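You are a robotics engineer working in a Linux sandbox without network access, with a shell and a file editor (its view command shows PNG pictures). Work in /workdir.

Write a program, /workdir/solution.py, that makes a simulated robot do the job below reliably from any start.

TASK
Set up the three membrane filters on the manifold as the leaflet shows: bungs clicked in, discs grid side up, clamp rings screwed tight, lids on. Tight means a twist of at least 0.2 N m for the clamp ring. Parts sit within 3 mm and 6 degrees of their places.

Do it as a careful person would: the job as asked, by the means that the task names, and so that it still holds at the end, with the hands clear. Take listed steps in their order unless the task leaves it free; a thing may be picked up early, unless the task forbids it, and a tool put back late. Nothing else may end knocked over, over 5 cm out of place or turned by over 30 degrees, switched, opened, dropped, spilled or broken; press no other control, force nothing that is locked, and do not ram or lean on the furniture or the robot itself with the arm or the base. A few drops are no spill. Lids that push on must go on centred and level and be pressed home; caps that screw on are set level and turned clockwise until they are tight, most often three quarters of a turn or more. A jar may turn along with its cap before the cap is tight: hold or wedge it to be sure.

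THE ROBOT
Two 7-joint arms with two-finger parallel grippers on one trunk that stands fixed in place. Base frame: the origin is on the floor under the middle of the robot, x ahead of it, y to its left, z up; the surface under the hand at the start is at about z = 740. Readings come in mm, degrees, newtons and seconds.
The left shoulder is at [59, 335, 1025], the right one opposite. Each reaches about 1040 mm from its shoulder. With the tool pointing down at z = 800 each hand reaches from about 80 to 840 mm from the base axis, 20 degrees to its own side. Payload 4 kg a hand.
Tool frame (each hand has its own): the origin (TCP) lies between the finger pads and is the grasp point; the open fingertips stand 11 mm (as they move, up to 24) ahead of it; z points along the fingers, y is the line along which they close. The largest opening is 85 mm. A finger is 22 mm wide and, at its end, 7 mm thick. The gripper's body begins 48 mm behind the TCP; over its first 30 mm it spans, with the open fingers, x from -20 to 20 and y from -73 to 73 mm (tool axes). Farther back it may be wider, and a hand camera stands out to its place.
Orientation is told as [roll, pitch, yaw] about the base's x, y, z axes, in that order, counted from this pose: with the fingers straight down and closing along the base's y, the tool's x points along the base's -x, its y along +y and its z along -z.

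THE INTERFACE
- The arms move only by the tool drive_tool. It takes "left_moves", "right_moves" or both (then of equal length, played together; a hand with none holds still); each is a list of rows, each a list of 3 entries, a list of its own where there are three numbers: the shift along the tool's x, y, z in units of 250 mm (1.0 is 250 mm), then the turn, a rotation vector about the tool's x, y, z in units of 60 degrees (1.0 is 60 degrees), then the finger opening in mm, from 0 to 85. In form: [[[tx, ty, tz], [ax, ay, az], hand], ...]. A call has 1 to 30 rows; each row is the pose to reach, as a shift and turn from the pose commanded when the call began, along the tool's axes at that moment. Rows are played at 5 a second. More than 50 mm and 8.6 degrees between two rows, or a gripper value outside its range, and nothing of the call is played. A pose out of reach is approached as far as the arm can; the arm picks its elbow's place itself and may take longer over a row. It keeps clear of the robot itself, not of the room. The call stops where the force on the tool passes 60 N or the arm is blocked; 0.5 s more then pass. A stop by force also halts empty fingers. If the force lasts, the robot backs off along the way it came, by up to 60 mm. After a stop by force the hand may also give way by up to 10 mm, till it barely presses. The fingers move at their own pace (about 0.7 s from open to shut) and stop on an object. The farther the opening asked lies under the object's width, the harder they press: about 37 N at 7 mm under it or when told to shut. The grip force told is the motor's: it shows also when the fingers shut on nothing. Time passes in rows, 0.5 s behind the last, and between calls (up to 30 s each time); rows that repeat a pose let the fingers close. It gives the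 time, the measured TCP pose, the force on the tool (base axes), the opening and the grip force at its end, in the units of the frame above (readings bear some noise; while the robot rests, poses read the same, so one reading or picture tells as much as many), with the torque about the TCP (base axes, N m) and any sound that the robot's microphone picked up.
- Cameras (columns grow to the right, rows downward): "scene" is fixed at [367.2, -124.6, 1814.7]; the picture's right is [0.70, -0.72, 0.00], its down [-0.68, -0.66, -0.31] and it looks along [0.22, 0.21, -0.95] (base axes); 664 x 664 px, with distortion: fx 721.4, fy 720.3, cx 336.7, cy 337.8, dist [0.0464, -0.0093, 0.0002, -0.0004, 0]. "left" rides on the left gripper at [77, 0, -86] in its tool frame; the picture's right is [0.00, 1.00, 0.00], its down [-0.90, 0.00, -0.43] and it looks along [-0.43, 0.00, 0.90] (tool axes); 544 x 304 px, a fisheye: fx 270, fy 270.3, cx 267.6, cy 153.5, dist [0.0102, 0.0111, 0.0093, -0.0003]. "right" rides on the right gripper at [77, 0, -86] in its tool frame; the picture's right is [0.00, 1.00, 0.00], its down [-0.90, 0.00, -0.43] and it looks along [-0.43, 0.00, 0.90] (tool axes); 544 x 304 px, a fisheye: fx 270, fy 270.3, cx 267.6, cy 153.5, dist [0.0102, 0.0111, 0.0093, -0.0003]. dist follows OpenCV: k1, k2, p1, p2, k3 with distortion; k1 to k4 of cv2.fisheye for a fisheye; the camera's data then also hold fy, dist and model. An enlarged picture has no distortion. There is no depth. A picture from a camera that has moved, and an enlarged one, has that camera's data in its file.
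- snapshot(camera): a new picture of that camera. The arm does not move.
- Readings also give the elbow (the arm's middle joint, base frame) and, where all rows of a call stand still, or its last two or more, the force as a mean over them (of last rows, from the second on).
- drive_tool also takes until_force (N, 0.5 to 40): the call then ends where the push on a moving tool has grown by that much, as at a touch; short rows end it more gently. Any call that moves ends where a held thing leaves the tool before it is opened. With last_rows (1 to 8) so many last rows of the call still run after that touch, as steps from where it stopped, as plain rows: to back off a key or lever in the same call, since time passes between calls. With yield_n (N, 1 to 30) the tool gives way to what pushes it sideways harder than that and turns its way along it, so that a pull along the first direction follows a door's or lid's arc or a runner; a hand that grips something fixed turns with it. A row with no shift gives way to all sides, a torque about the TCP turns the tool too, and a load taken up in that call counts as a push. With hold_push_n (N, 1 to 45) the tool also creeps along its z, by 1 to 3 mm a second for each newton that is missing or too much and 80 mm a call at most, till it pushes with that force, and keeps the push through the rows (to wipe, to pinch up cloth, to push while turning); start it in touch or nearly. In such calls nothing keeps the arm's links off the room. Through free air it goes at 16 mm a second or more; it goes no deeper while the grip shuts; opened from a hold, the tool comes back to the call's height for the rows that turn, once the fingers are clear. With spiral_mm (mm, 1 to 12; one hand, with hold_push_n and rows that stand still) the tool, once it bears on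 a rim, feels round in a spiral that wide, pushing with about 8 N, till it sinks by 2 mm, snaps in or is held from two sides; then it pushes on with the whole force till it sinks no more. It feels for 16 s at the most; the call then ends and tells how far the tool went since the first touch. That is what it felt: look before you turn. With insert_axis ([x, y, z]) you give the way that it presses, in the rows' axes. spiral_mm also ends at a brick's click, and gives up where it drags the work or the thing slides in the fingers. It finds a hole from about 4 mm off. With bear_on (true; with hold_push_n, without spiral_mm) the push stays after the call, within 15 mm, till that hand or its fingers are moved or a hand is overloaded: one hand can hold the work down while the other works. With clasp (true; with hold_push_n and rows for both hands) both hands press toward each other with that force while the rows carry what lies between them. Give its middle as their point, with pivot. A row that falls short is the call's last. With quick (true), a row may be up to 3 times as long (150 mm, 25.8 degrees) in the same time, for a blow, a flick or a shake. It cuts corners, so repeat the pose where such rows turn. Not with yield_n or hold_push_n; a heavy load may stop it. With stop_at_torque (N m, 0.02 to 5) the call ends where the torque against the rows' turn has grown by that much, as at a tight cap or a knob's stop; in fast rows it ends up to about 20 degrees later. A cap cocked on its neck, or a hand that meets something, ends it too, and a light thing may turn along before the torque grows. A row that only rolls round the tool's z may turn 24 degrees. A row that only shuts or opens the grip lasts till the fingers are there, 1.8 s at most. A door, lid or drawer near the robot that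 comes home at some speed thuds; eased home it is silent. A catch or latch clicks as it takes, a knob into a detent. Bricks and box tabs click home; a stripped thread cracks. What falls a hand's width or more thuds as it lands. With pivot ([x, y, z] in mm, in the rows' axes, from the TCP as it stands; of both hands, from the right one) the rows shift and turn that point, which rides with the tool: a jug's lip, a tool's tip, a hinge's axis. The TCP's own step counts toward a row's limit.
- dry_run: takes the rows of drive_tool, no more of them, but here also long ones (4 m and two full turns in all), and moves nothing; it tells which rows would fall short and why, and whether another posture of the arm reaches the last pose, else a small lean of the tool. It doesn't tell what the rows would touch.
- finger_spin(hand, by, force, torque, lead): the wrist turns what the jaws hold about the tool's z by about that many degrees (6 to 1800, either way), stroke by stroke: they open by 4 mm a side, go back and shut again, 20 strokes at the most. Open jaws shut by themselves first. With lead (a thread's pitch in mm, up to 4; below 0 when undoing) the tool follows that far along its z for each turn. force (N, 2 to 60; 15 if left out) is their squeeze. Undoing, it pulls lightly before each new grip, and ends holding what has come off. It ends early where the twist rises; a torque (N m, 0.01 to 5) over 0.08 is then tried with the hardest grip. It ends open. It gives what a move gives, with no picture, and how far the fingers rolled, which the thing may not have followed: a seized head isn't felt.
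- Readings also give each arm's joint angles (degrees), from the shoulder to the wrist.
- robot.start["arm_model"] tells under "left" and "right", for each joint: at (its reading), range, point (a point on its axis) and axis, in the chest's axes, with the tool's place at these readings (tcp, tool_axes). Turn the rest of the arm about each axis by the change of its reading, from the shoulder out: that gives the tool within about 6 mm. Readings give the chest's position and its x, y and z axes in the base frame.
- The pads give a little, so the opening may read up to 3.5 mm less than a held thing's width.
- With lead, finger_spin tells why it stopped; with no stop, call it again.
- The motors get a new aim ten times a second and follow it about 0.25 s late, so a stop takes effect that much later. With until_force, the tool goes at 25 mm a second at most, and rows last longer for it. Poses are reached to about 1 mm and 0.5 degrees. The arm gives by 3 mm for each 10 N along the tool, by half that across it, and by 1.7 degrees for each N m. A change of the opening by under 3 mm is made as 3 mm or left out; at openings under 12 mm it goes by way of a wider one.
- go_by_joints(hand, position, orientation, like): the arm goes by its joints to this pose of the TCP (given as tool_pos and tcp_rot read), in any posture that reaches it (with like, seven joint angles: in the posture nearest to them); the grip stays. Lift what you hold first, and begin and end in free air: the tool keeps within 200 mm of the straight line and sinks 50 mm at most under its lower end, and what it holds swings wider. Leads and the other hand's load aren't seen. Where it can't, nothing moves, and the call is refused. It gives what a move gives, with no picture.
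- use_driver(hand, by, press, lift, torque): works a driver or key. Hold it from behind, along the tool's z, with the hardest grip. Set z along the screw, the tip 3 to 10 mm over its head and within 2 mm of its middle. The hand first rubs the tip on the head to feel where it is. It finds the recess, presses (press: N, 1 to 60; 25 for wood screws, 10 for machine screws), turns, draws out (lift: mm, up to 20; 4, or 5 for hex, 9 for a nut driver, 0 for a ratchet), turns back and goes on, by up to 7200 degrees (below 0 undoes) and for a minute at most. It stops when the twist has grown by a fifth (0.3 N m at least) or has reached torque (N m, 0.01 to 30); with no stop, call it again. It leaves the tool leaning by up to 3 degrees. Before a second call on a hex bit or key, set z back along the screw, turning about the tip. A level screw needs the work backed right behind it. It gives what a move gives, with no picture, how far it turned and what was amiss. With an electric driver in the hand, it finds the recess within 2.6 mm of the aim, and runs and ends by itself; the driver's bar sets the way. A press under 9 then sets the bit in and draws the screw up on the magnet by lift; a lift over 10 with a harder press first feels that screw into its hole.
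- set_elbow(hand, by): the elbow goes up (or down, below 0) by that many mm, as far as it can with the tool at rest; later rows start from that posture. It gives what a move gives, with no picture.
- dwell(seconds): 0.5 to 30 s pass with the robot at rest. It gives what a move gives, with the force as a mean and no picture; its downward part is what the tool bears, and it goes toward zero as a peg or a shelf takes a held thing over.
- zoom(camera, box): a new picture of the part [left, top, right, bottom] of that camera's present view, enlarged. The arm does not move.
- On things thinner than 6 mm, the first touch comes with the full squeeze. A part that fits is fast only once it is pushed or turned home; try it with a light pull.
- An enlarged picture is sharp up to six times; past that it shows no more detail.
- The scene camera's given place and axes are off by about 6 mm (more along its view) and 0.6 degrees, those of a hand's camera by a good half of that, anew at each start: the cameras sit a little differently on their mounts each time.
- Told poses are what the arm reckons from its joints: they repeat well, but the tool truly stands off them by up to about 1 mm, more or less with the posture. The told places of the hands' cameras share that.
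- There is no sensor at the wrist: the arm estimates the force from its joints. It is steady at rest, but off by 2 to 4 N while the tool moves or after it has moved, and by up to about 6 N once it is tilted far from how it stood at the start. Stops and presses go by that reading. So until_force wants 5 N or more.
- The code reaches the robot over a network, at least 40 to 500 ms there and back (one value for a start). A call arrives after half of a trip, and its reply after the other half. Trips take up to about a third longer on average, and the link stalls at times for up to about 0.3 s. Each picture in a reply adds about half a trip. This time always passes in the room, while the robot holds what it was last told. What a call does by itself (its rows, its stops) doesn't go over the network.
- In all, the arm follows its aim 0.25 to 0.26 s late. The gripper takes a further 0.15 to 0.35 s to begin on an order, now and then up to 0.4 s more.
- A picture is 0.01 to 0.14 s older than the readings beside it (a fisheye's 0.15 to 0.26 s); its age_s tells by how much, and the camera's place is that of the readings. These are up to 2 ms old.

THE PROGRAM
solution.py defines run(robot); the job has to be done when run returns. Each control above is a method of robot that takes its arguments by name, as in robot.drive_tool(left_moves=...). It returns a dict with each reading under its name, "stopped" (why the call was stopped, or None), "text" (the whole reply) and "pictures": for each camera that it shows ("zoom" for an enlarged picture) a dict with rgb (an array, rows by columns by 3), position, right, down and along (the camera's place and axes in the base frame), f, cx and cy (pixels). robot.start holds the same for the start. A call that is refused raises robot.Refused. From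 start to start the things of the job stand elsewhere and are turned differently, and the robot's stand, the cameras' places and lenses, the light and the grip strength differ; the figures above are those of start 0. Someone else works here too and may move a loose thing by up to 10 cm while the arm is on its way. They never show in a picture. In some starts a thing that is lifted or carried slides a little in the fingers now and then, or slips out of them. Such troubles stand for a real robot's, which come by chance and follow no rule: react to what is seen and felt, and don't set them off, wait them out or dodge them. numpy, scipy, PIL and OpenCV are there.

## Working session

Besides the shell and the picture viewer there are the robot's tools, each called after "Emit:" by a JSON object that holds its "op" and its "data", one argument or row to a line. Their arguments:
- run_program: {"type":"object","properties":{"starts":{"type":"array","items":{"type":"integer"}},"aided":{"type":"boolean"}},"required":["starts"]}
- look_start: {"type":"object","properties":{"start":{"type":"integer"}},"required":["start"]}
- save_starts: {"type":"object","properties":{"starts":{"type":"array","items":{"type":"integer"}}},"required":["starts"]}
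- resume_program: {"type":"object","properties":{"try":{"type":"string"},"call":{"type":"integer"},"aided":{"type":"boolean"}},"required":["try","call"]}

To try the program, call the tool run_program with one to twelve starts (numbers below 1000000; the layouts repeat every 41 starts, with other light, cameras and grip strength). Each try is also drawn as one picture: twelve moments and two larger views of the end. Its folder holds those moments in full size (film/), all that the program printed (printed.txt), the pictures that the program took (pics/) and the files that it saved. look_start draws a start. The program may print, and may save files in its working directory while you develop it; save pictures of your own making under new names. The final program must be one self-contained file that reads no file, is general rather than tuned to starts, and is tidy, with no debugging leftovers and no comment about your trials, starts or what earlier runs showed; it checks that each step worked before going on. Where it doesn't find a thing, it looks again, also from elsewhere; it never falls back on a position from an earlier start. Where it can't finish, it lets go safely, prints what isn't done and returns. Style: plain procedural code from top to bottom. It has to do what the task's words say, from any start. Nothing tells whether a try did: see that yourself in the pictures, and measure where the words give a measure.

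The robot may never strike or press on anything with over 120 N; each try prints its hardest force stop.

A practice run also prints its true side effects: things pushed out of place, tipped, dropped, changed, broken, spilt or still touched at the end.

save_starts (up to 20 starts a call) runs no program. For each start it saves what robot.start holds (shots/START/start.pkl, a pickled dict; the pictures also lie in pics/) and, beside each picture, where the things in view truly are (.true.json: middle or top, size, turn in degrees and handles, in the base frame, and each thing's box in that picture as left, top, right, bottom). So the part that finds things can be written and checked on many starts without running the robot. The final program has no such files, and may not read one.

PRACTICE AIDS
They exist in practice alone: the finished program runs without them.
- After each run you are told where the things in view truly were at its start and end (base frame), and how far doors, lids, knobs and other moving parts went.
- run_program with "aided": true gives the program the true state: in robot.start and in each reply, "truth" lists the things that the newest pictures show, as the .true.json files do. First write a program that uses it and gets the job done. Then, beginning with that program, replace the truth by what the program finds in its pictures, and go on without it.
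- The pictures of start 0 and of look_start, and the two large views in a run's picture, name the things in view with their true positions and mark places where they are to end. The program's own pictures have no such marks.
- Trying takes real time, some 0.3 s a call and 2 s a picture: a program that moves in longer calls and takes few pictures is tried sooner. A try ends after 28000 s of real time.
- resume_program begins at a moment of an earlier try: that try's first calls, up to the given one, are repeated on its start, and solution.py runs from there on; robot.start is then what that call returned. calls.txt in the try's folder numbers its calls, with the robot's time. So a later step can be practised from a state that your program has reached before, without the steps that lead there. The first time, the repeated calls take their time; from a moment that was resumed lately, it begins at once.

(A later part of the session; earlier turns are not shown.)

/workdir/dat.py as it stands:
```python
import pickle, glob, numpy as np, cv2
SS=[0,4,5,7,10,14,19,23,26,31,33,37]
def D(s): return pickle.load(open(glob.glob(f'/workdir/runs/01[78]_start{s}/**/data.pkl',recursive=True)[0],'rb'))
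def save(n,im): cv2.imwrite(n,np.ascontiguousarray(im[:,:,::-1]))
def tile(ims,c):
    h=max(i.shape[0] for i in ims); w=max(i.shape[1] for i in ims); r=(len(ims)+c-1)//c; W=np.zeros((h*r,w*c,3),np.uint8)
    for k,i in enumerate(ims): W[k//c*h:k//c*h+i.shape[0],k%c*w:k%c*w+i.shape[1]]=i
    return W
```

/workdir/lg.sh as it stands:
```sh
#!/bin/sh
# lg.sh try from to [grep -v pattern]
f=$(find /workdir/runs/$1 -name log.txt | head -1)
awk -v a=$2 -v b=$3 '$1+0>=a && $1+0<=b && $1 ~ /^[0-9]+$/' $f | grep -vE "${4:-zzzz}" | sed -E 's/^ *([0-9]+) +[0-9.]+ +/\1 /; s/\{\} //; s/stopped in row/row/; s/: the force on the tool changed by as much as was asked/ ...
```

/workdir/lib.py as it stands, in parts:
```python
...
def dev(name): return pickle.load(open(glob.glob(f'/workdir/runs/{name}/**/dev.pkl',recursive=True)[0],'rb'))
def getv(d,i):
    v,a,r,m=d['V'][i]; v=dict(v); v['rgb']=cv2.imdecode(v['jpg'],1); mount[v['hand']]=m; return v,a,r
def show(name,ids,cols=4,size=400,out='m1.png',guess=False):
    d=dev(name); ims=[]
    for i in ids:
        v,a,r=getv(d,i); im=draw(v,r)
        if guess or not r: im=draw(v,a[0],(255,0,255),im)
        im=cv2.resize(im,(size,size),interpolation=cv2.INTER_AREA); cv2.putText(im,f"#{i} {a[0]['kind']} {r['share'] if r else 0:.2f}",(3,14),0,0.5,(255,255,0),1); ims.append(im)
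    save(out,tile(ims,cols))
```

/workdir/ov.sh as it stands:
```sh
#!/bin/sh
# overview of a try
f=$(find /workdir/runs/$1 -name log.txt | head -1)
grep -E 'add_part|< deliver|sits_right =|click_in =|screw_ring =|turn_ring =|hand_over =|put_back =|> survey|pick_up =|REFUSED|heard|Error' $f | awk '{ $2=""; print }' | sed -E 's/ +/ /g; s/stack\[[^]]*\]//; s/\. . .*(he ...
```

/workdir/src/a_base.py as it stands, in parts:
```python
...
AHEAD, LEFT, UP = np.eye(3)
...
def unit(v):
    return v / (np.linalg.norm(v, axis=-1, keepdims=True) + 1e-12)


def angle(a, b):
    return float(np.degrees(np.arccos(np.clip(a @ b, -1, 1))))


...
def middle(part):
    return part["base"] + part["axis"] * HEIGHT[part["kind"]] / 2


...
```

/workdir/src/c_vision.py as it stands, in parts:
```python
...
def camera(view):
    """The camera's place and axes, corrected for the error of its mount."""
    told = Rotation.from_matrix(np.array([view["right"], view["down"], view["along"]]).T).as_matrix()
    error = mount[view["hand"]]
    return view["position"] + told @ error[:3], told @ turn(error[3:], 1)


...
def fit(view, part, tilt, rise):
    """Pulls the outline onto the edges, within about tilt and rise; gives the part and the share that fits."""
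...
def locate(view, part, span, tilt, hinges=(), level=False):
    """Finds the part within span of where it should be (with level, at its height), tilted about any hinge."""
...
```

```bash
cd /workdir; W=230 ./lg.sh 023_start6 148 168 'zzz'; echo; W=230 ./lg.sh 023_start9 109 140 'zzz'
```

```text
148 . d l [324.4,235.2,857.5] [0.0,-14.1,165.0] F [-0.1,-0.2,0.4] op 33.2 12.7 
148 < pick_up = (left,0)
148 > deliver left stack[580.0 127.0 0.0]
149 . g l [570.6,129.2,912.7] [0.0,-14.2,165.0] F [-0.2,-0.8,2.4] op 33.2 12.5 
150 . d l [570.3,129.2,878.0] [0.0,-14.3,165.0] F [0.5,0.4,0.8] op 33.2 12.5 
150 < travel left [20.5 51.4 0.0 58.8 -1.3 83.8 -5.4] = True
151 . d l [570.5,129.1,878.3] [0.0,-14.2,165.0] F [0.5,0.4,1.1] op 33.2 12.1 
152 < locate bung@[569.7 129.4 836.1]^[0.2 -0.0] 5 4 = bung@[568.2 129.8 835.2]^[0.5 -0.6] sh0.64 #22
152 < locate bung@[569.7 129.4 836.1]^[0.2 -0.0] 14 30 ([-0.3 -1.0 0.0]) = bung@[568.2 129.9 835.2]^[0.5 -0.6] sh0.64 #23
152 < measure_load left = 0.76
153 < locate socket@[580.0 127.0 788.0]^[0.0 0.0] 8 0.50 = socket@[580.3 127.4 788.1]^[0.1 0.0] sh0.73 #24
153 < measure_stack left socket stack[580.3 127.4 0.0] = True
154 . d l [582.2,127.0,868.8] [0.5,-13.9,164.9] F [1.4,-0.9,1.9] op 33.2 12.9 
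155 . d l [582.5,127.4,854.9] [0.4,-13.9,164.9] F [0.6,-0.3,1.1] op 33.2 12.4 
156 . d l [582.1,127.1,847.7] [0.5,-13.9,164.9] F [-0.4,-0.2,1.9] op 33.2 12.5 TOUCH
157 . d l [582.3,126.9,847.4] [0.5,-13.9,164.9] F [-0.5,-0.5,0.9] op 33.2 12.4 TOUCH
157 < feel_along left [582.2 127.1 837.1] [-0.0 -0.0 -1.0] (18.00,-4) 6 = 10.29
157 > work_in left [582.2 127.1 837.1]
158 . d l [577.5,128.4,839.7] [0.5,-14.2,164.8] F [0.5,0.0,1.9] op 33.2 12.6 STOP row 2 (left hand): it sank and bears again,or is held from two sides; the commanded pose is now the measured one
158 < work_in = 2.59
159 . d l [577.5,128.3,839.9] [0.5,-14.2,164.8] F [0.3,0.0,2.0] op 43.6 0.1 
160 . d l [578.0,128.3,870.3] [0.5,-14.1,164.8] F [-0.3,0.3,1.9] op 43.6 0.2 
160 < deliver = True
160 < fetch = left
160 > sits_right left bung stack[580.3 127.4 0.0]
161 . d l [578.1,128.3,870.1] [0.5,-14.2,164.8] F [-0.1,0.4,1.6] op 70.8 0.0 
162 . d l [578.1,128.2,870.0] [0.5,-14.2,164.8] F [-0.3,0.4,1.6] op 70.8 0.1 
163 < locate bung@[580.3 127.4 794.0]^[0.0 0.0] 4 2 () = None #25
163 < locate bung@[580.3 127.4 794.0]^[0.0 0.0] 14 18 ([1.0 0.0 0.0],[0.0 1.0 0.0]) = bung@[581.6 127.8 802.2]^[-19.6 2.6] sh0.37 #26
164 . d l [573.3,110.8,894.6] [0.5,-14.1,164.8] F [1.0,0.7,0.4] op 70.8 0.1 
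165 . d l [573.0,111.2,894.8] [0.5,-14.2,164.8] F [1.2,0.7,1.0] op 70.8 0.1 
166 < locate bung@[580.3 127.4 794.0]^[0.0 0.0] 4 2 () = None #27
166 < locate bung@[580.3 127.4 794.0]^[0.0 0.0] 14 18 ([1.0 0.0 0.0],[0.0 1.0 0.0]) = bung@[580.9 128.0 801.5]^[-18.9 2.9] sh0.35 #28
166 < sits_right = False
166 > survey 
167 . g r [340.3,-430.0,1120.1] [0.0,0.0,179.8] F [0.1,1.4,-0.6] op 85.1 0.1 
167 < travel right [-19.9 -2.3 0.0 95.1 0.0 87.2 19.9] = True
168 . d l [573.0,111.2,894.7] [0.5,-14.2,164.8] F [1.3,0.6,1.0] op 85.1 0.1 

109 . d l [429.3,222.6,854.8] [-0.1,-0.1,165.0] F [0.9,1.6,-1.2] op 32.9 12.3 
109 < pick_up = (left,0)
109 > deliver left stack[540.1 242.5 0.0]
110 . g l [523.2,247.0,910.8] [0.0,-0.2,165.0] F [1.3,0.1,-1.1] op 32.9 12.4 
111 . d l [522.9,247.4,876.4] [-0.1,-0.2,165.0] F [0.6,0.7,-0.6] op 32.9 12.2 
111 < travel left [10.1 32.2 0.0 96.3 0.1 51.5 4.8] = True
112 . d l [522.8,247.3,875.6] [-0.1,-0.2,165.0] F [0.1,0.9,-0.6] op 32.9 12.3 
113 < locate bung@[522.9 247.4 836.7]^[0.1 -0.0] 5 4 = bung@[521.0 247.7 834.1]^[0.0 0.1] sh0.73 #16
113 < locate bung@[522.9 247.4 836.7]^[0.1 -0.0] 14 30 ([-0.3 -1.0 -0.0]) = bung@[521.0 247.7 834.1]^[0.0 0.1] sh0.73 #17
113 < measure_load left = 0.06
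114 < locate socket@[540.1 242.5 788.0]^[0.0 0.0] 8 0.50 = socket@[537.5 241.8 787.9]^[-0.0 0.1] sh0.82 #18
114 < measure_stack left socket stack[537.5 241.8 0.0] = True
115 . d l [539.5,241.5,867.7] [-0.1,-0.3,165.0] F [-0.3,0.1,0.5] op 32.9 12.1 
116 . d l [539.7,241.3,853.4] [-0.1,-0.2,165.0] F [0.8,0.4,0.5] op 32.9 11.9 
117 . d l [538.9,240.9,845.6] [-0.1,-0.2,165.0] F [1.6,0.2,0.0] op 32.9 12.3 TOUCH
118 . d l [538.9,240.9,845.6] [-0.1,-0.2,165.0] F [0.7,0.8,0.5] op 32.9 12.3 TOUCH
118 < feel_along left [539.3 241.4 835.5] [-0.0 -0.0 -1.0] (18.00,-4) 6 = 10.13
118 > work_in left [539.3 241.4 835.5]
119 . d l [533.9,242.6,838.0] [-0.1,-0.3,165.0] F [0.9,0.1,0.5] op 32.9 12.4 STOP row 2 (left hand): it sank and bears again,or is held from two sides; the commanded pose is now the measured one
119 < work_in = 2.53
120 . d l [533.9,242.7,838.0] [-0.1,-0.3,165.0] F [0.9,0.2,0.3] op 43.2 0.0 
121 . d l [533.7,242.8,867.5] [-0.1,-0.3,165.0] F [0.2,1.9,-0.3] op 43.2 0.1 
121 < deliver = True
121 < fetch = left
121 > sits_right left bung stack[537.5 241.8 0.0]
122 . d l [533.7,242.8,867.6] [-0.1,-0.3,165.0] F [0.2,1.8,-0.3] op 69.9 0.1 
123 . d l [533.7,242.8,867.6] [-0.1,-0.3,165.0] F [0.2,1.8,-0.3] op 69.9 0.1 
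124 < locate bung@[537.5 241.8 794.0]^[0.0 0.0] 4 2 () = None #19
124 < locate bung@[537.5 241.8 794.0]^[0.0 0.0] 14 18 ([1.0 0.0 0.0],[0.0 1.0 0.0]) = bung@[539.6 241.4 801.6]^[-21.0 4.4] sh0.75 #20
125 . d l [528.7,225.3,892.2] [-0.2,-0.2,165.1] F [1.8,1.9,-0.8] op 69.9 0.2 
126 . d l [528.7,225.3,891.7] [-0.1,-0.3,165.0] F [1.8,1.5,-0.5] op 69.9 0.1 
127 < locate bung@[537.5 241.8 794.0]^[0.0 0.0] 4 2 () = None #21
127 < locate bung@[537.5 241.8 794.0]^[0.0 0.0] 14 18 ([1.0 0.0 0.0],[0.0 1.0 0.0]) = bung@[539.6 241.6 801.6]^[-21.2 4.2] sh0.75 #22
127 < sits_right = False
127 > fetch bung stack[537.5 241.8 0.0]
127 > pick_up bung@[539.6 241.6 801.6]^[-21.2 4.2] sh0.75 stack[537.5 241.8 0.0]
127 > reach_for bung@[539.6 241.6 801.6]^[-21.2 4.2] sh0.75 stack[537.5 241.8 0.0]
127 < plan_grasp bung@[539.6 241.6 801.6]^[-21.2 4.2] sh0.75 stack[537.5 241.8 0.0] (left,right) = (left,0,-14,[10.1 26.0 0.0 102.2 -0.3 44.2 1.6])
128 . d l [528.7,225.3,891.7] [-0.1,-0.3,165.0] F [1.8,1.4,-0.4] op 48.1 0.2 
129 . g l [524.6,245.0,902.1] [-0.1,7.6,168.7] F [1.2,0.4,0.9] op 48.1 0.1 
129 < travel left [10.1 26.0 0.0 102.2 -0.3 44.2 1.6] = True
130 . d l [525.0,244.7,902.2] [-0.1,7.6,168.6] F [1.3,0.4,0.9] op 48.1 0.0 
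131 < locate bung@[539.6 241.6 801.6]^[-21.2 4.2] sh0.75 14 1 = bung@[539.8 241.4 801.6]^[-20.7 4.4] sh0.75 #23
131 < locate bung@[539.6 241.6 801.6]^[-21.2 4.2] sh0.75 14 18 [-0.9 0.2 -0.4 -0.2 -1.0 0.0] = bung@[539.8 241.4 801.6]^[-20.6 4.5] sh0.75 #24
131 < locate bung@[530.2 243.6 825.8]^[21.2 -4.2]v 14 3 = bung@[525.5 244.6 839.1]^[20.2 -4.5]v sh0.41 #25
132 . d l [525.7,244.5,863.3] [0.2,7.2,168.6] F [0.9,1.7,-0.2] op 48.1 0.1 
133 . d l [525.5,244.4,863.6] [0.2,7.3,168.6] F [0.7,1.6,-0.2] op 48.1 0.0 
134 < locate bung@[539.8 241.4 801.6]^[-20.7 4.4] sh0.60 6 1 = bung@[539.8 241.5 801.7]^[-21.3 4.6] sh0.75 #26
134 < locate bung@[539.8 241.4 801.6]^[-20.7 4.4] sh0.60 6 18 [-0.9 0.2 -0.4 -0.2 -1.0 0.0] = bung@[539.8 241.5 801.8]^[-21.4 4.6] sh0.76 #27
134 < locate bung@[530.6 243.5 825.9]^[20.7 -4.4]v 6 3 = None #28
135 . d l [524.5,245.1,863.2] [0.3,7.9,168.6] F [1.6,1.6,0.3] op 48.1 0.2 
135 < reach_for = (left,0,-14)
136 . d l [525.1,244.8,844.5] [0.3,8.0,168.6] F [0.4,0.3,0.9] op 48.1 0.0 
137 . d l [525.0,245.2,840.2] [0.3,7.9,168.6] F [1.2,-0.2,0.6] op 48.1 0.0 
137 < feel_along left [524.8 244.8 840.7] [-0.0 -0.0 -1.0] (4,0) 8 = -0.47
138 . d l [524.9,244.9,840.3] [0.3,7.9,168.6] F [2.2,0.6,0.4] op 32.9 12.2 
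138 < close_on left bung@[539.8 241.5 801.7]^[-21.3 4.6] sh0.60 0 = True
139 . d l [524.6,244.6,916.0] [0.3,8.0,168.6] F [0.3,0.9,-0.7] op 32.9 12.6 
139 < pick_up = (left,0)
139 > deliver left stack[537.5 241.8 0.0]
140 . g l [527.7,244.4,877.8] [0.0,-13.8,165.2] F [1.9,0.7,-0.6] op 32.9 12.8 
140 < travel left [10.9 41.7 0.0 79.1 1.0 73.1 3.4] = True
```

```bash
cd /workdir; cat > t5.py <<'E'
from lib import *
import re,sys,os
for name in sorted(os.path.basename(p) for p in glob.glob('runs/023_start*')):
    d=dev(name); L=open(glob.glob(f'runs/{name}/**/log.txt',recursive=True)[0]).read().split('\n')
    for n,l in enumerate(L):
        if '< measure_load' in l and 'locate bung' in L[n-1]:
            i=int(L[n-2].split('#')[-1]); v,a,r=getv(d,i)
            left=next((x.split('=')[-1] for x in L[n:n+14] if 'feel_along' in x),'-')
            if not r or a[0]['axis'][2]<0.995: continue
            P,R=v['tool']; h=unit(R[:,0]*[1,1,0]); y=R[:,1]
            f=lambda p:np.array([(middle(p)-middle(a[0]))@h,(middle(p)-middle(a[0]))@y,(middle(p)-middle(a[0]))[2]])
            lv=locate(v,a[0],4,4,level=True)
            print(name[4:],i,v['hand'][0],'sq%.3f'%v['squash'],'lean%4.0f'%np.degrees(np.arcsin(R[2,0])),'free',f(r),'%.2f'%r['share'],'%.1f'%angle(r['axis'],UP),'lev',f(lv) if lv else None,'%.2f %.1f'%(lv['share'],angle(lv['axis'],UP)) if lv else '','left',left)
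E
python t5.py
```

```text
(no output)
```

```bash
cd /workdir; ls runs | tail -20; ls runs/023_start6; grep -n -B3 'measure_load' $(find runs/023_start6 -name log.txt) | head
```

```text
021_start26
021_start31
021_start33
021_start37
021_start4
021_start5
021_start7
022_start5
023_start1
023_start11
023_start12
023_start13
023_start18
023_start2
023_start26
023_start3
023_start4
023_start6
023_start8
023_start9
calls.txt
dev.pkl
film
film.png
log.txt
pics
printed.txt
solution.py
163- 114  234.2     . d l [555.0, 226.1, 876.1] [-0.1, 0.1, 165.1] F [0.2, -0.4, 0.7] op 32.8 11.6 q3 -0.5 
164- 115  235.1     < locate {} bung@[555.5 225.9 836.2]^[0.0 0.1] 5 4 = bung@[555.3 226.4 836.2]^[-0.0 -0.0] sh0.66 #16
165- 115  235.1     < locate {} bung@[555.5 225.9 836.2]^[0.0 0.1] 14 30 ([-0.3 -1.0 -0.0]) = bung@[555.3 226.4 836.2]^[-0.1 -0.0] sh0.66 #17
166: 115  235.1    < measure_load  left = 0.05
--
229- 151  282.8     . d l [570.5, 129.1, 878.3] [0.0, -14.2, 165.0] F [0.5, 0.4, 1.1] op 33.2 12.1 q3 -0.2 
230- 152  283.8     < locate {} bung@[569.7 129.4 836.1]^[0.2 -0.0] 5 4 = bung@[568.2 129.8 835.2]^[0.5 -0.6] sh0.64 #22
231- 152  283.8     < locate {} bung@[569.7 129.4 836.1]^[0.2 -0.0] 14 30 ([-0.3 -1.0 0.0]) = bung@[568.2 129.9 835.2]^[0.5 -0.6] sh0.64 #23
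232: 152  283.8    < measure_load  left = 0.76
--
```

```bash
cd /workdir; sed -i "s/'locate bung' in L/'locate {} bung' in L/" t5.py; python t5.py
```

```text
start1 16 l sq0.047 lean  -0 free [-1.19 -0.12 -0.75] 0.66 0.2 lev [-0.54 -0.11 -0.08] 0.58 0.5 left  9.39
start1 29 l sq0.058 lean -14 free [0.15 0.14 0.42] 0.61 0.1 lev [-0.2   0.12  0.14] 0.60 0.2 left  9.24
start1 32 l sq0.026 lean -14 free [ 0.18 -0.08  2.18] 0.56 6.6 lev None  left -
start1 34 l sq0.026 lean  -8 free [ 1.65  0.63 -3.27] 0.55 0.4 lev None  left  14.04
start1 37 l sq0.026 lean  -8 free [-0.33 -0.76  0.19] 0.57 2.0 lev [-0.46 -0.76  0.06] 0.56 2.1 left  14.05
start1 40 l sq0.026 lean  -6 free [-0.94  0.28  0.4 ] 0.61 1.3 lev [-1.24  0.25  0.11] 0.59 1.5 left  2.93
start1 46 l sq0.047 lean -14 free [0.61 0.34 0.99] 0.60 1.4 lev [-0.75  0.26 -0.03] 0.51 0.7 left  2.05
start1 52 l sq0.037 lean -14 free [-1.99  0.26 -0.8 ] 0.68 0.0 lev [-1.49  0.27 -0.35] 0.64 0.1 left  10.45
start11 16 l sq0.047 lean   0 free [-0.9  -0.28 -0.5 ] 0.70 0.3 lev [-0.55 -0.3  -0.1 ] 0.67 0.6 left  9.92
start11 29 l sq0.061 lean -14 free [-0.75 -0.17 -0.77] 0.67 0.3 lev [-0.   -0.23 -0.17] 0.62 0.5 left  1.06
start11 40 l sq0.047 lean   0 free [-0.77 -0.72 -1.72] 0.70 0.5 lev [ 0.13 -0.75 -0.19] 0.60 0.8 left  10.16
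start11 53 l sq0.047 lean -14 free [-1.41 -0.67 -1.22] 0.64 0.2 lev [-0.08 -0.61 -0.19] 0.56 0.5 left  0.85
start11 59 r sq0.047 lean   0 free [-0.54 -0.24 -1.03] 0.71 0.5 lev [ 0.12 -0.24 -0.15] 0.66 0.9 left  10.65
start12 16 l sq0.068 lean   0 free [ 0.01 -0.3  -0.26] 0.63 0.1 lev [ 0.15 -0.3  -0.09] 0.63 0.2 left  1.43
start12 22 l sq0.053 lean  -0 free [-0.55 -0.46 -1.8 ] 0.71 0.8 lev [ 0.23 -0.46 -0.18] 0.52 1.2 left  0.14
start12 28 l sq0.053 lean -14 free [-1.47  0.48 -1.1 ] 0.65 0.2 lev [-0.22  0.43 -0.21] 0.65 0.2 left  0.28
start13 16 l sq0.045 lean  -0 free [-1.61  0.11 -1.94] 0.70 0.8 lev [-0.02 -0.24 -0.11] 0.53 2.7 left  10.54
start13 29 l sq0.045 lean  -0 free [-1.6  -0.11 -1.72] 0.71 1.1 lev [-0.17 -0.42 -0.11] 0.56 1.2 left  9.84
start13 42 l sq0.045 lean   0 free [-2.14  0.08 -1.75] 0.67 1.4 lev [-0.7  -0.23 -0.11] 0.54 1.4 left  -0.68
start13 48 l sq0.045 lean   0 free [-1.3   0.06 -0.92] 0.70 0.6 lev [-0.86  0.03 -0.26] 0.63 0.8 left  10.71
start13 61 l sq0.045 lean  -0 free [-2.24  0.13 -1.49] 0.72 1.6 lev [-1.02 -0.17 -0.1 ] 0.54 1.1 left  10.27
start13 74 l sq0.045 lean   0 free [-1.85 -0.2  -1.16] 0.70 1.4 lev [-1.16 -0.31 -0.19] 0.56 1.6 left  10.06
start13 87 l sq0.045 lean   0 free [-1.57 -0.13 -1.31] 0.69 1.2 lev [-0.86 -0.17 -0.19] 0.59 2.0 left  8.79
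start13 97 l sq0.055 lean   0 free [-0.31  0.38 -0.9 ] 0.63 0.0 lev [ 0.32  0.24 -0.08] 0.55 0.6 left -
start13 100 l sq0.055 lean   0 free [0.16 0.49 0.53] 0.65 0.6 lev [-0.31  0.46  0.02] 0.60 0.6 left -
start13 103 l sq0.055 lean  -0 free [ 0.07 -0.54 -3.8 ] 0.63 1.0 lev [ 3.49 -0.55 -0.02] 0.37 2.8 left -
start13 106 l sq0.071 lean  -1 free [ 0.89 -0.23  0.58] 0.60 0.8 lev [ 0.5  -0.19  0.14] 0.59 0.3 left  1.02
start13 116 l sq0.055 lean  -0 free [ 0.99 -0.12  1.26] 0.60 1.3 lev [-0.26 -0.09 -0.03] 0.56 0.2 left  1.49
start18 16 l sq0.045 lean   0 free [-0.78  0.65 -0.72] 0.69 0.8 lev [-0.46  0.64 -0.09] 0.61 0.8 left  0.80
start18 22 r sq0.055 lean   0 free [0.45 0.82 0.53] 0.67 0.6 lev [0.04 0.81 0.07] 0.65 0.4 left  5.81
start18 25 r sq0.026 lean  -0 free [ 0.62 -0.36 -2.73] 0.61 1.1 lev [ 3.01 -0.17 -0.06] 0.44 1.4 left  2.90
start18 31 l sq0.045 lean -28 free [-2.57  0.9  -0.56] 0.72 0.4 lev [-2.01  0.92 -0.27] 0.67 0.5 left  11.41
start18 40 l sq0.000 lean  -0 free [-0.56  1.05 -0.71] 0.65 0.1 lev [-0.06  1.06 -0.15] 0.62 0.4 left  1.18
start2 16 l sq0.061 lean   0 free [-0.71 -0.53 -0.6 ] 0.67 1.6 lev [-0.46 -0.53 -0.18] 0.69 1.6 left  9.88
start2 29 l sq0.000 lean   0 free [-1.16 -1.23 -0.82] 0.65 0.8 lev [-0.56 -1.3  -0.16] 0.56 0.2 left  10.43
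start2 35 l sq0.061 lean  -0 free [-1.21 -0.7  -0.3 ] 0.66 0.7 lev [-1.09 -0.69 -0.13] 0.65 0.6 left  9.97
start2 41 l sq0.061 lean  -0 free [ 0.69 -0.25  0.19] 0.57 0.9 lev [ 0.56 -0.26  0.05] 0.54 0.7 left  1.49
start26 16 l sq0.058 lean  -0 free [1.23 0.08 1.41] 0.56 0.7 lev [-0.08 -0.02  0.  ] 0.49 1.0 left  2.12
start26 22 l sq0.047 lean -14 free [-1.29 -0.05 -0.42] 0.63 0.3 lev [-0.94 -0.07 -0.12] 0.62 0.4 left  11.02
start26 32 l sq0.047 lean -14 free [0.38 0.02 0.18] 0.61 0.3 lev [0.27 0.02 0.08] 0.59 0.2 left  26.85
start26 35 l sq0.058 lean -14 free [ 0.83 -0.33  1.78] 0.62 1.0 lev [-1.47 -0.33  0.05] 0.52 0.4 left -
start26 38 l sq0.058 lean -15 free [-0.34 -0.05 -0.15] 0.62 0.3 lev [-0.29 -0.05 -0.14] 0.61 0.9 left -
start26 41 l sq0.058 lean -15 free [-0.4   0.04 -0.87] 0.57 3.7 lev [ 0.4   0.05 -0.25] 0.52 3.0 left -
start26 44 l sq0.058 lean -11 free [-0.29  0.74 -1.63] 0.60 0.5 lev [ 1.38  0.96 -0.12] 0.40 1.7 left -
start26 61 l sq0.037 lean -14 free [-1.72  0.24 -1.67] 0.67 1.4 lev [ 0.1  -0.15 -0.09] 0.43 0.2 left -
start26 64 l sq0.037 lean -13 free [ 0.05 -0.17  0.17] 0.65 0.1 lev [-0.03 -0.16  0.1 ] 0.63 0.1 left -
start26 67 l sq0.047 lean -13 free [ 0.37 -0.5   0.65] 0.62 1.0 lev [-0.26 -0.5   0.2 ] 0.59 0.4 left -
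start26 70 l sq0.047 lean -12 free [ 1.32 -0.33 -0.45] 0.62 0.3 lev [ 1.61 -0.33 -0.18] 0.59 0.5 left -
start26 80 l sq0.047 lean -14 free [-0.28  0.09  0.18] 0.62 0.3 lev [-0.41  0.09  0.08] 0.60 0.3 left -
start26 83 l sq0.047 lean -14 free [-0.15  0.04 -0.5 ] 0.60 0.1 lev [ 0.21  0.02 -0.18] 0.60 0.3 left -
start26 86 l sq0.058 lean -14 free [1.3  0.09 0.75] 0.59 0.2 lev [0.66 0.11 0.21] 0.56 0.3 left -
start26 89 l sq0.058 lean -14 free [ 1.06 -0.12  0.03] 0.58 1.0 lev [ 0.97 -0.12 -0.07] 0.58 0.4 left -
start26 99 l sq0.058 lean -14 free [-0.02  0.01 -0.52] 0.65 0.9 lev [ 0.33  0.02 -0.2 ] 0.63 1.0 left  1.36
start3 16 l sq0.053 lean   0 free [-0.71  0.04 -0.71] 0.67 0.4 lev [-0.04  0.02 -0.04] 0.60 1.1 left  9.55
start3 29 l sq0.061 lean -14 free [ 0.18 -0.17  0.39] 0.64 0.1 lev [-0.14 -0.18  0.14] 0.62 0.1 left  1.50
start3 35 l sq0.053 lean   0 free [-1.11 -0.23 -1.05] 0.68 1.1 lev [-0.26 -0.35 -0.11] 0.62 2.0 left  10.29
start3 41 l sq0.034 lean -14 free [-2.12  0.01 -2.59] 0.71 0.7 lev [ 1.19  0.38 -0.06] 0.37 2.2 left  10.60
start4 16 l sq0.061 lean  -0 free [0.49 0.29 0.6 ] 0.59 0.9 lev [0.01 0.34 0.08] 0.55 0.1 left  2.14
start4 22 l sq0.037 lean   0 free [-1.36  0.17 -1.33] 0.67 0.5 lev [-0.74  0.16 -0.12] 0.49 0.7 left  10.57
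start4 28 l sq0.037 lean -14 free [-1.48  0.39 -1.13] 0.67 0.8 lev [-0.76  0.38 -0.15] 0.53 1.3 left  10.38
start6 16 l sq0.047 lean   0 free [-0.34 -0.36  0.01] 0.66 0.0 lev [-0.32 -0.36  0.02] 0.66 0.1 left  1.50
start6 22 l sq0.037 lean -14 free [-1.4  -0.   -0.89] 0.64 0.8 lev [-0.53 -0.02 -0.24] 0.64 0.4 left  10.29
start6 32 l sq0.047 lean -14 free [-1.01 -0.2  -0.02] 0.66 0.3 lev [-1.01 -0.2  -0.02] 0.66 0.3 left -
start6 35 l sq0.047 lean -13 free [ 0.02 -0.09  0.01] 0.64 0.1 lev [ 0.   -0.09 -0.01] 0.63 0.1 left -
start6 38 l sq0.047 lean -13 free [0.78 0.1  0.28] 0.66 0.1 lev [0.57 0.12 0.11] 0.63 0.0 left -
start6 41 l sq0.047 lean -14 free [-0.14 -0.16  0.09] 0.60 0.1 lev [-0.25 -0.15  0.01] 0.60 0.1 left -
start6 51 l sq0.047 lean -14 free [-0.64 -0.16 -0.54] 0.65 0.3 lev [-0.18 -0.18 -0.18] 0.67 0.1 left -
start6 54 l sq0.047 lean -13 free [-0.22  0.24  0.27] 0.64 0.2 lev [-0.44  0.24  0.09] 0.63 0.2 left -
start6 57 l sq0.047 lean -13 free [ 0.53 -0.32 -0.26] 0.70 0.4 lev [ 0.68 -0.33 -0.13] 0.70 0.5 left -
start6 60 l sq0.047 lean -14 free [ 0.62 -0.71 -0.33] 0.59 0.2 lev [ 0.86 -0.71 -0.14] 0.60 0.2 left -
start6 70 l sq0.037 lean -14 free [-2.04  0.12 -1.58] 0.70 0.6 lev [-0.2  -0.1  -0.16] 0.53 0.6 left  25.33
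start6 73 l sq0.037 lean -13 free [-0.2  -0.68  2.27] 0.68 1.5 lev [-3.24 -0.64  0.13] 0.42 2.1 left -
start6 76 l sq0.037 lean -12 free [ 0.26  0.34 -0.24] 0.67 0.1 lev [ 0.5   0.33 -0.06] 0.63 0.1 left -
start6 79 l sq0.037 lean -12 free [ 0.53 -0.42  0.1 ] 0.60 0.3 lev [ 0.44 -0.42  0.04] 0.60 0.3 left -
start6 82 l sq0.037 lean -12 free [ 0.14  0.97 -0.53] 0.64 0.2 lev [ 0.57  0.95 -0.18] 0.61 0.1 left -
start6 92 l sq0.037 lean -14 free [-1.18 -0.24 -0.63] 0.64 0.3 lev [-0.64 -0.26 -0.21] 0.65 0.1 left -
start6 95 l sq0.037 lean -14 free [ 0.13 -0.18 -0.47] 0.64 0.2 lev [ 0.47 -0.2  -0.19] 0.65 0.1 left -
start6 98 l sq0.037 lean -13 free [0.03 0.72 0.11] 0.64 0.1 lev [-0.07  0.73  0.04] 0.63 0.1 left -
start6 101 l sq0.037 lean -13 free [-0.14 -0.18 -0.69] 0.57 0.1 lev [ 0.46 -0.2  -0.21] 0.58 0.3 left -
start6 111 l sq0.037 lean -14 free [-0.84 -0.12 -0.46] 0.63 0.7 lev [-0.52 -0.14 -0.2 ] 0.67 0.7 left  1.18
start8 18 l sq0.068 lean   0 free [ 0.6   0.29 -0.18] 0.70 0.9 lev [ 0.68  0.3  -0.06] 0.69 0.9 left  -0.76
start8 24 l sq0.061 lean -14 free [-2.35  0.28 -2.  ] 0.73 0.3 lev [ 0.09  0.14 -0.1 ] 0.47 1.4 left  10.29
start8 78 l sq0.076 lean  35 free [ 0.28  0.49 -0.45] 0.79 1.1 lev [ 0.29  0.51 -0.07] 0.76 1.2 left  1.35
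start9 16 l sq0.045 lean  -0 free [-1.94  0.22 -2.55] 0.73 0.1 lev [ 0.4   0.1  -0.04] 0.43 1.7 left  10.13
start9 29 l sq0.045 lean -14 free [-2.16 -0.43 -1.86] 0.71 0.8 lev [ 0.07 -0.75 -0.13] 0.47 0.9 left  10.95
start9 42 l sq0.045 lean -14 free [-2.85  0.14 -2.78] 0.73 1.1 lev [ 0.79 -0.15 -0.08] 0.39 0.8 left  10.96
start9 55 l sq0.045 lean -14 free [-3.41 -0.23 -1.93] 0.72 1.4 lev [-0.98 -0.52 -0.08] 0.44 0.3 left  10.30
start9 65 l sq0.058 lean   0 free [ 0.97 -0.64  1.15] 0.65 1.7 lev [-0.16 -0.55 -0.01] 0.58 0.6 left -
start9 68 l sq0.058 lean  -1 free [-0.72  0.23 -0.21] 0.66 0.8 lev [-0.58  0.22 -0.07] 0.66 0.8 left -
start9 71 l sq0.058 lean  -1 free [ 0.1  -0.66 -0.31] 0.65 0.6 lev [ 0.33 -0.66 -0.07] 0.62 0.8 left -
start9 74 l sq0.058 lean  -2 free [0.23 0.18 0.25] 0.58 0.7 lev [0.04 0.16 0.06] 0.56 0.7 left  0.10
start9 84 l sq0.068 lean   0 free [ 1.22 -0.49  1.32] 0.60 1.8 lev [-0.02 -0.48  0.04] 0.49 0.2 left  2.19
start9 94 r sq0.058 lean  -0 free [-0.52  0.02 -0.3 ] 0.68 0.5 lev [-0.42  0.03 -0.15] 0.65 0.6 left  0.56
```

```bash
cd /workdir; cat > t6.py <<'E'
from lib import *
import re,sys,os
rows=[]
for name in sorted(os.path.basename(p) for p in glob.glob('runs/023_start*')):
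    d=dev(name); L=open(glob.glob(f'runs/{name}/**/log.txt',recursive=True)[0]).read().split('\n'); fresh=False
    for n,l in enumerate(L):
        if '< pick_up' in l: fresh=True
        if '< measure_load' in l and 'locate {} bung' in L[n-1] and fresh:
            fresh=False
            i=int(L[n-2].split('#')[-1]); v,a,r=getv(d,i)
            left=next((x.split('=')[-1] for x in L[n:n+14] if 'feel_along' in x),'-')
            if not r or a[0]['axis'][2]<0.995: continue
            P,R=v['tool']; h=unit(R[:,0]*[1,1,0]); y=R[:,1]
            f=lambda p:np.array([(middle(p)-middle(a[0]))@h,(middle(p)-middle(a[0]))@y,(middle(p)-middle(a[0]))[2]])
            out=[]; s0=v['squash']
            for sq in (0,.02,.04,.06,.08,.10):
                v['squash']=sq; p,sh=fit(v,r,4,5); p,sh=fit(v,p,4,5); out.append((sh,sq,f(p)))
            b=max(out,key=lambda e:e[0]); ray=unit(middle(r)-camera(v)[0]); pin=f(r)-np.array([ray@h,ray@y,ray[2]])*f(r)[0]/(ray@h)
            print(name[9:],i,'%.3f'%s0,' '.join('%.2f'%o[0] for o in out),'best',b[1],b[2].round(1),'pinned',pin.round(1),left)
            rows.append((v,r))
E
python t6.py; python - <<'E'
from lib import *
show('023_start9',[16,29],2,600)
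E
```

```text
1 16 0.047 0.47 0.61 0.63 0.61 0.59 0.57 best 0.04 [-1.4 -0.1 -1. ] pinned [ 0.  -0.1  0.9]  9.39
1 29 0.058 0.50 0.65 0.64 0.61 0.61 0.57 best 0.02 [-2.8  0.  -1.8] pinned [0.  0.1 0.3]  9.24
1 46 0.047 0.54 0.64 0.59 0.61 0.58 0.55 best 0.02 [-2.1  0.2 -1.1] pinned [0.  0.3 0.4]  2.05
1 52 0.037 0.52 0.66 0.65 0.62 0.63 0.56 best 0.02 [-2.6  0.2 -1.3] pinned [0.  0.3 1.1]  10.45
11 16 0.047 0.58 0.70 0.71 0.64 0.65 0.57 best 0.04 [-1.1 -0.3 -0.7] pinned [ 0.  -0.3  0.8]  9.92
11 29 0.061 0.54 0.68 0.73 0.66 0.70 0.66 best 0.04 [-3.1 -0.1 -2.6] pinned [ 0.  -0.2 -0. ]  1.06
11 40 0.047 0.52 0.65 0.70 0.62 0.63 0.57 best 0.04 [-0.9 -0.7 -2. ] pinned [ 0.  -0.7 -0.6]  10.16
11 53 0.047 0.55 0.69 0.69 0.66 0.65 0.62 best 0.02 [-3.5 -0.7 -2.9] pinned [-0.  -0.7  0.2]  0.85
11 59 0.047 0.55 0.65 0.71 0.61 0.66 0.50 best 0.04 [-0.7 -0.2 -1.3] pinned [ 0.  -0.3 -0.2]  10.65
12 16 0.068 0.43 0.54 0.67 0.70 0.62 0.59 best 0.06 [-0.7 -0.3 -1. ] pinned [ 0.  -0.3 -0.3]  1.43
12 22 0.053 0.41 0.54 0.69 0.72 0.66 0.62 best 0.06 [-0.2 -0.5 -1.4] pinned [ 0.  -0.5 -1. ]  0.14
12 28 0.053 0.44 0.56 0.68 0.60 0.66 0.64 best 0.04 [-1.7  0.5 -1.4] pinned [0.  0.5 0.4]  0.28
13 16 0.045 0.47 0.61 0.71 0.66 0.62 0.59 best 0.04 [-1.7  0.1 -2.1] pinned [0.  0.1 0.3]  10.54
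13 29 0.045 0.44 0.61 0.70 0.62 0.63 0.42 best 0.04 [-1.7 -0.1 -1.9] pinned [ 0.  -0.1  0.5]  9.84
13 42 0.045 0.49 0.60 0.70 0.63 0.63 0.45 best 0.04 [-2.3  0.1 -1.9] pinned [0.  0.1 1.3]  -0.68
13 48 0.045 0.49 0.60 0.70 0.65 0.63 0.41 best 0.04 [-1.4  0.1 -1.1] pinned [0.  0.1 0.9]  10.71
13 61 0.045 0.48 0.58 0.72 0.69 0.65 0.39 best 0.04 [-2.3  0.1 -1.6] pinned [0.  0.2 1.7]  10.27
13 74 0.045 0.47 0.60 0.70 0.67 0.64 0.57 best 0.04 [-1.9 -0.2 -1.3] pinned [ 0.  -0.2  1.5]  10.06
13 87 0.045 0.48 0.60 0.69 0.65 0.58 0.50 best 0.04 [-1.7 -0.1 -1.5] pinned [ 0.  -0.1  0.9]  8.79
13 97 0.055 0.49 0.60 0.68 0.61 0.62 0.53 best 0.04 [-1.1  0.3 -1.9] pinned [ 0.   0.4 -0.5] -
13 116 0.055 0.56 0.65 0.62 0.58 0.59 0.52 best 0.02 [-1.1 -0.1 -1.2] pinned [ 0.  -0.1 -0.2]  1.49
18 16 0.045 0.49 0.65 0.68 0.61 0.60 0.57 best 0.04 [-1.   0.6 -1. ] pinned [0.  0.7 0.4]  0.80
18 22 0.055 0.53 0.64 0.74 0.62 0.57 0.52 best 0.04 [-0.5  0.8 -0.6] pinned [ 0.   0.8 -0.2]  5.81
18 31 0.045 0.56 0.62 0.71 0.69 0.72 0.73 best 0.1 [3.2 1.  2.2] pinned [0.  0.9 1. ]  11.41
18 40 0.000 0.64 0.59 0.54 0.56 0.35 0.28 best 0 [-0.7  1.  -0.9] pinned [0.  1.1 0.1]  1.18
2 16 0.061 0.38 0.53 0.62 0.66 0.61 0.58 best 0.06 [-0.7 -0.5 -0.6] pinned [ 0.  -0.5  0.5]  9.88
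2 29 0.000 0.64 0.58 0.58 0.53 0.39 0.29 best 0 [-1.2 -1.2 -0.8] pinned [ 0.  -1.2  0.9]  10.43
2 35 0.061 0.39 0.52 0.62 0.63 0.56 0.58 best 0.06 [-1.3 -0.7 -0.4] pinned [ 0.  -0.7  1.5]  9.97
2 41 0.061 0.49 0.59 0.66 0.56 0.57 0.53 best 0.04 [-0.7 -0.3 -1.4] pinned [ 0.  -0.2 -0.8]  1.49
26 16 0.058 0.57 0.62 0.58 0.53 0.50 0.48 best 0.02 [-0.5  0.1 -0.7] pinned [ 0.   0.1 -0.5]  2.12
26 22 0.047 0.48 0.63 0.66 0.51 0.63 0.37 best 0.04 [-1.4 -0.1 -0.5] pinned [ 0.  -0.1  0.9]  11.02
26 32 0.047 0.49 0.62 0.60 0.59 0.56 0.52 best 0.02 [-1.5  0.  -1.4] pinned [ 0.   0.  -0.2]  26.85
26 61 0.037 0.43 0.57 0.66 0.63 0.58 0.58 best 0.04 [-1.6  0.2 -1.5] pinned [0.  0.2 0.1] -
26 80 0.047 0.44 0.61 0.64 0.59 0.54 0.52 best 0.04 [-1.1  0.1 -0.5] pinned [0.  0.1 0.5] -
26 99 0.058 0.52 0.66 0.64 0.65 0.55 0.51 best 0.02 [-2.5  0.  -2.6] pinned [ 0.   0.  -0.5]  1.36
3 16 0.053 0.46 0.59 0.67 0.65 0.62 0.58 best 0.04 [-1.   0.  -1.2] pinned [0.  0.1 0.3]  9.55
3 29 0.061 0.56 0.70 0.65 0.63 0.65 0.61 best 0.02 [-3.1 -0.2 -2.2] pinned [ 0.  -0.2  0.2]  1.50
3 35 0.053 0.46 0.55 0.71 0.65 0.63 0.61 best 0.04 [-1.4 -0.3 -1.5] pinned [ 0.  -0.2  0.6]  10.29
3 41 0.034 0.49 0.65 0.71 0.57 0.68 0.61 best 0.04 [-2.   0.  -2.5] pinned [ 0.   0.1 -0.5]  10.60
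4 16 0.061 0.48 0.59 0.63 0.58 0.58 0.53 best 0.04 [-1.1  0.3 -1.2] pinned [-0.   0.3 -0.1]  2.14
4 22 0.037 0.43 0.52 0.65 0.63 0.59 0.54 best 0.04 [-1.3  0.2 -1.2] pinned [0.  0.1 0.7]  10.57
4 28 0.037 0.43 0.63 0.65 0.58 0.56 0.49 best 0.04 [-1.3  0.4 -1. ] pinned [0.  0.4 0.3]  10.38
6 16 0.047 0.56 0.64 0.72 0.65 0.61 0.56 best 0.04 [-1.  -0.3 -0.7] pinned [ 0.  -0.4  0.5]  1.50
6 22 0.037 0.52 0.69 0.65 0.65 0.66 0.60 best 0.02 [-2.4  0.  -1.7] pinned [ 0.  -0.1  0.4]  10.29
6 32 0.047 0.56 0.60 0.70 0.68 0.66 0.60 best 0.04 [-1.8 -0.2 -0.6] pinned [ 0.  -0.2  0.9] -
6 51 0.047 0.55 0.60 0.69 0.66 0.67 0.62 best 0.04 [-1.4 -0.1 -1.1] pinned [ 0.  -0.2  0.1] -
6 70 0.037 0.55 0.69 0.65 0.66 0.66 0.57 best 0.02 [-3.   0.2 -2.3] pinned [0.  0.  0.3]  25.33
6 92 0.037 0.54 0.67 0.65 0.64 0.65 0.59 best 0.02 [-2.3 -0.2 -1.5] pinned [ 0.  -0.3  0.5] -
6 111 0.037 0.51 0.71 0.66 0.68 0.59 0.61 best 0.02 [-2.1 -0.1 -1.4] pinned [ 0.  -0.2  0.3]  1.18
8 18 0.068 0.41 0.54 0.65 0.72 0.63 0.63 best 0.06 [ 0.4  0.3 -0.5] pinned [ 0.   0.3 -1.1]  -0.76
8 24 0.061 0.44 0.51 0.65 0.72 0.64 0.70 best 0.06 [-2.4  0.3 -2. ] pinned [0.  0.3 0.3]  10.29
8 78 0.076 0.52 0.59 0.68 0.79 0.76 0.62 best 0.06 [ 0.2  0.6 -1.4] pinned [ 0.   0.5 -8.4]  1.35
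9 16 0.045 0.45 0.55 0.68 0.70 0.66 0.63 best 0.06 [-1.6  0.2 -2.1] pinned [0.  0.2 0.1]  10.13
9 29 0.045 0.45 0.52 0.71 0.68 0.67 0.67 best 0.04 [-2.4 -0.4 -2.1] pinned [ 0.  -0.4  0.2]  10.95
9 42 0.045 0.48 0.55 0.71 0.69 0.67 0.69 best 0.04 [-3.1  0.1 -3. ] pinned [ 0.   0.1 -0.2]  10.96
9 55 0.045 0.48 0.57 0.71 0.69 0.67 0.68 best 0.04 [-3.6 -0.2 -2.1] pinned [ 0.  -0.3  1.2]  10.30
9 65 0.058 0.50 0.65 0.70 0.66 0.62 0.55 best 0.04 [-0.8 -0.6 -0.8] pinned [-0.  -0.6 -0.2] -
9 84 0.068 0.55 0.64 0.68 0.60 0.58 0.53 best 0.04 [-1.2 -0.5 -1.3] pinned [ 0.  -0.5 -0.4]  2.19
9 94 0.058 0.45 0.56 0.68 0.67 0.61 0.59 best 0.04 [-1.2  0.  -1.1] pinned [0.  0.  0.4]  0.56
```

View /workdir/m1.png

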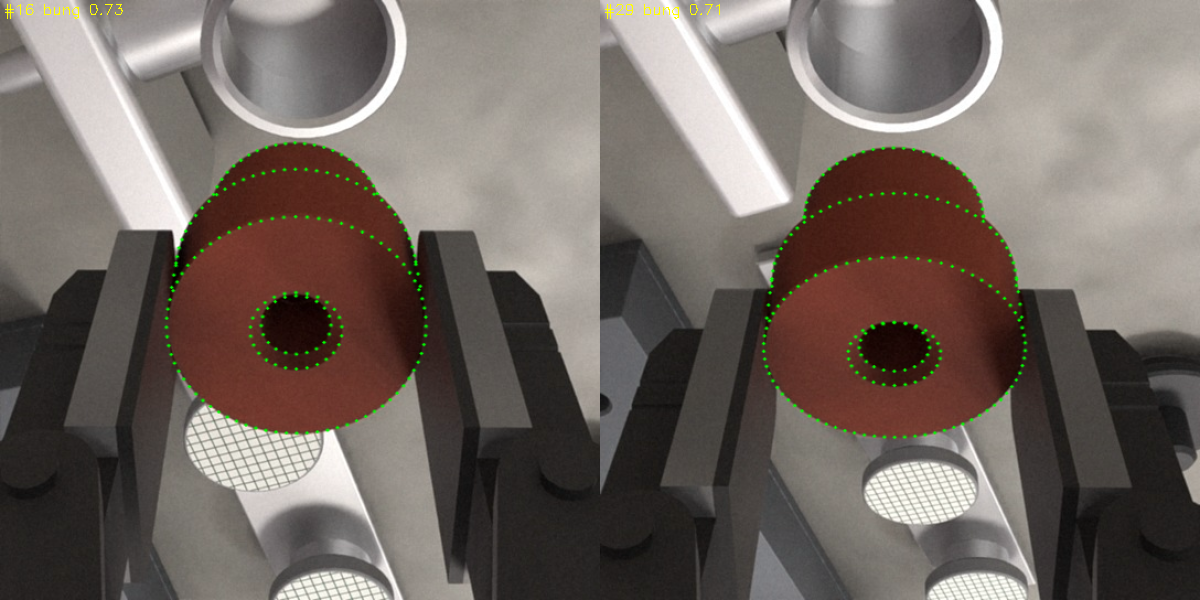

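```bash
cd /workdir; cat > t7.py <<'E'
import re,sys,glob,os,collections
R=collections.defaultdict(list)
for f in sorted(glob.glob('runs/%s_start*/log.txt'%sys.argv[1])):
    kind=None; ind=False
    for l in open(f):
        m=re.search(r'> add_part +(\w+)',l)
        if m: kind=m[1]
        if '> deliver' in l: ind=True; seq=[]
        if ind and ('< feel_along' in l or '< work_in' in l): seq.append(l.split('=')[-1].strip()[:-1])
        if '< deliver' in l: ind=False; R[kind].append(f.split('start')[1].split('/')[0]+':'+'>'.join(seq)+('' if 'True' in l else '!'))
        if '< sits_right = False' in l: R[kind][-1]+='X'
for k,v in R.items(): print(k,' '.join(v))
E
python t7.py 023; ./ov.sh 023_start8 | cut -c1-500 | head -5;  ./ov.sh 023_start4 | awk 'length>150' | cut -c1-500
```

```text
bung 1:9.3>0.5X 1:9.2>6.8>14.0>14.0>2.9 1:2.0 1:10.4>-0.3 11:9.9>3.4X 11:1.0 11:10.1>3.4X 11:0.8 11:10.6>0.1 12:1.4 12:0.1 12:0.2 13:10.5>2.3X 13:9.8>2.9X 13:-0.6 13:10.7>3.5X 13:10.2>2.9X 13:10.0>3.1X 13:8.7>3.7X 13:! 13:1.4 18:0.8 18:5.8>5.6>2.9 18:11.4>1.2X 18:1.1 2:9.8>1.5X 2:10.4>0.4 2:9.9>0.1 2:1.4 26:2.1 26:11.0>3.5X 26:26.8! 26:! 26:! 26:1.3 3:9.5>2.7X 3:1.5 3:10.2>-0.4 3:10.6>-1.2 4:2.1 4:10.5>-0.9 4:10.3>-0.3 6:1.5 6:10.2>2.5X 6:! 6:! 6:25.3! 6:! 6:1.1 8:-0.7 8:10.2>-0.9 8:1.3 9:10.1>2.5X 9:10.9>2.0X 9:10.9>2.9X 9:10.3>3.1X 9:! 9:2.1 9:0.5
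holder 1:0.1 1:0.3 1:21.0>-0.0 11:-0.4 11:-0.6 11:-0.4 12:0.1 12:0.0 12:-0.0 13:20.4>-0.4 13:0.2 18:0.1 18:0.5 18:0.3 2:0.0 2:21.7>0.0 2:20.7>-0.1 26:-0.0 26:! 26:-0.0 3:20.8>-1.9 3:-0.9 3:-0.4 4:21.1>-0.1 4:0.2 4:-0.0 6:0.7 6:0.1 8:-0.7 8:0.1 8:-0.4 9:-0.3 9:-0.0
disc 1:2.9 1:3.3 1:2.5 11:1.5 11:2.2 11:2.8 12:3.1 12:2.4 12:3.2 13:1.1 13:4.4 18:2.6 18:4.5 18:4.6 2:2.7 2:2.9 2:3.8 26:4.0 26:3.7 3:1.6 3:2.2 3:2.6 4:2.1 4:3.7 4:! 4:4.2 6:3.1 6:3.2 8:2.2 8:2.5 8:2.8 9:2.9 9:3.2
funnel 1:-0.0 1:0.1 1:0.1 11:-0.4 11:0.1 11:-0.4 12:0.1 12:-0.2 12:0.1 13:-0.8 13:0.2 18:0.5 18:0.2 18:0.4 2:0.4 2:0.4 2:-0.0 26:0.1 26:0.3 3:0.1 3:-0.1 3:-0.0 4:! 4:0.4 4:0.4 4:0.4 6:0.1 6:0.7 8:-0.6 8:-0.3 8:-0.9 9:0.0 9:0.7
ring 1:0.0 1:-0.1 1:-0.3 11:0.0 11:-0.6 11:1.0 12:0.3 12:-0.1 12:-0.0 13:0.4 13:0.1 18:0.9 18:-0.0 18:0.3 2:-0.0 2:0.2 2:-0.0 26:0.3 26:0.2 3:-0.2 3:0.1 3:-0.5 4:0.3 4:-0.1 4:-0.6 6:0.2 6:0.3 8:0.2 8:-0.0 8:0.5 9:-0.2 9:0.4
lid 1:0.1 1:-0.3 1:-0.7 11:-0.0 11:-0.1 11:-0.4 12:0.4 12:0.1 12:-0.2 13:-0.0 13:0.2 18:0.5 18:1.2 18:0.4 2:0.3 2:-0.0 2:0.1 26:0.3 26:0.2 3:-0.2 3:-0.0 3:-1.0 4:-0.1 4:-0.1 4:0.3 6:0.4 6:-0.0 8:-0.0 8:-0.2 8:-0.6 9:-0.1 9:-0.2
2 survey_room;76 survey_room
94 add_part bung ;119 pick_up=(left,0);130 deliver=True;133 sits_right=True;133 add_part=None;142 heard: snap;143 click_in=True
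143 add_part bung ;156 pick_up=(left,0);168 deliver=True;171 sits_right=True;171 add_part=None;182 heard: snap;183 click_in=True
183 add_part bung ;197 pick_up=(left,0);198 put_back=None;198 survey;237 pick_up=(left,0);238 put_back=None;238 survey;316 pick_up=None;316 survey;367 pick_up=(left,0);380 deliver=True;383 sits_right=True;383 add_part=None;394 heard: snap;395 click_in=True
395 add_part holder ;402 pick_up=None;402 survey;438 pick_up=(left,0);449 deliver=True;452 sits_right=True;452 add_part=None
379 add_part disc ;393 pick_up=(left,0);394 put_back=None;394 survey;426 pick_up=None;426 survey;474 pick_up=(left,0);475 put_back=None;475 survey;519 pick_up=(left,0);521 heard: thud STOP stopped in row 2 (left hand): the held ;521 deliver=False;522 put_back=None;522 survey;564 pick_up=(right,0);575 deliver=True;578 sits_right=True;578 add_part=None
578 add_part funnel ;593 pick_up=(left,0);594 heard: thud STOP stopped in row 2 (left hand): the held ;594 deliver=False;595 put_back=None;595 survey;638 pick_up=(right,1);660 hand_over=True;672 deliver=True;675 sits_right=True;675 add_part=None
```

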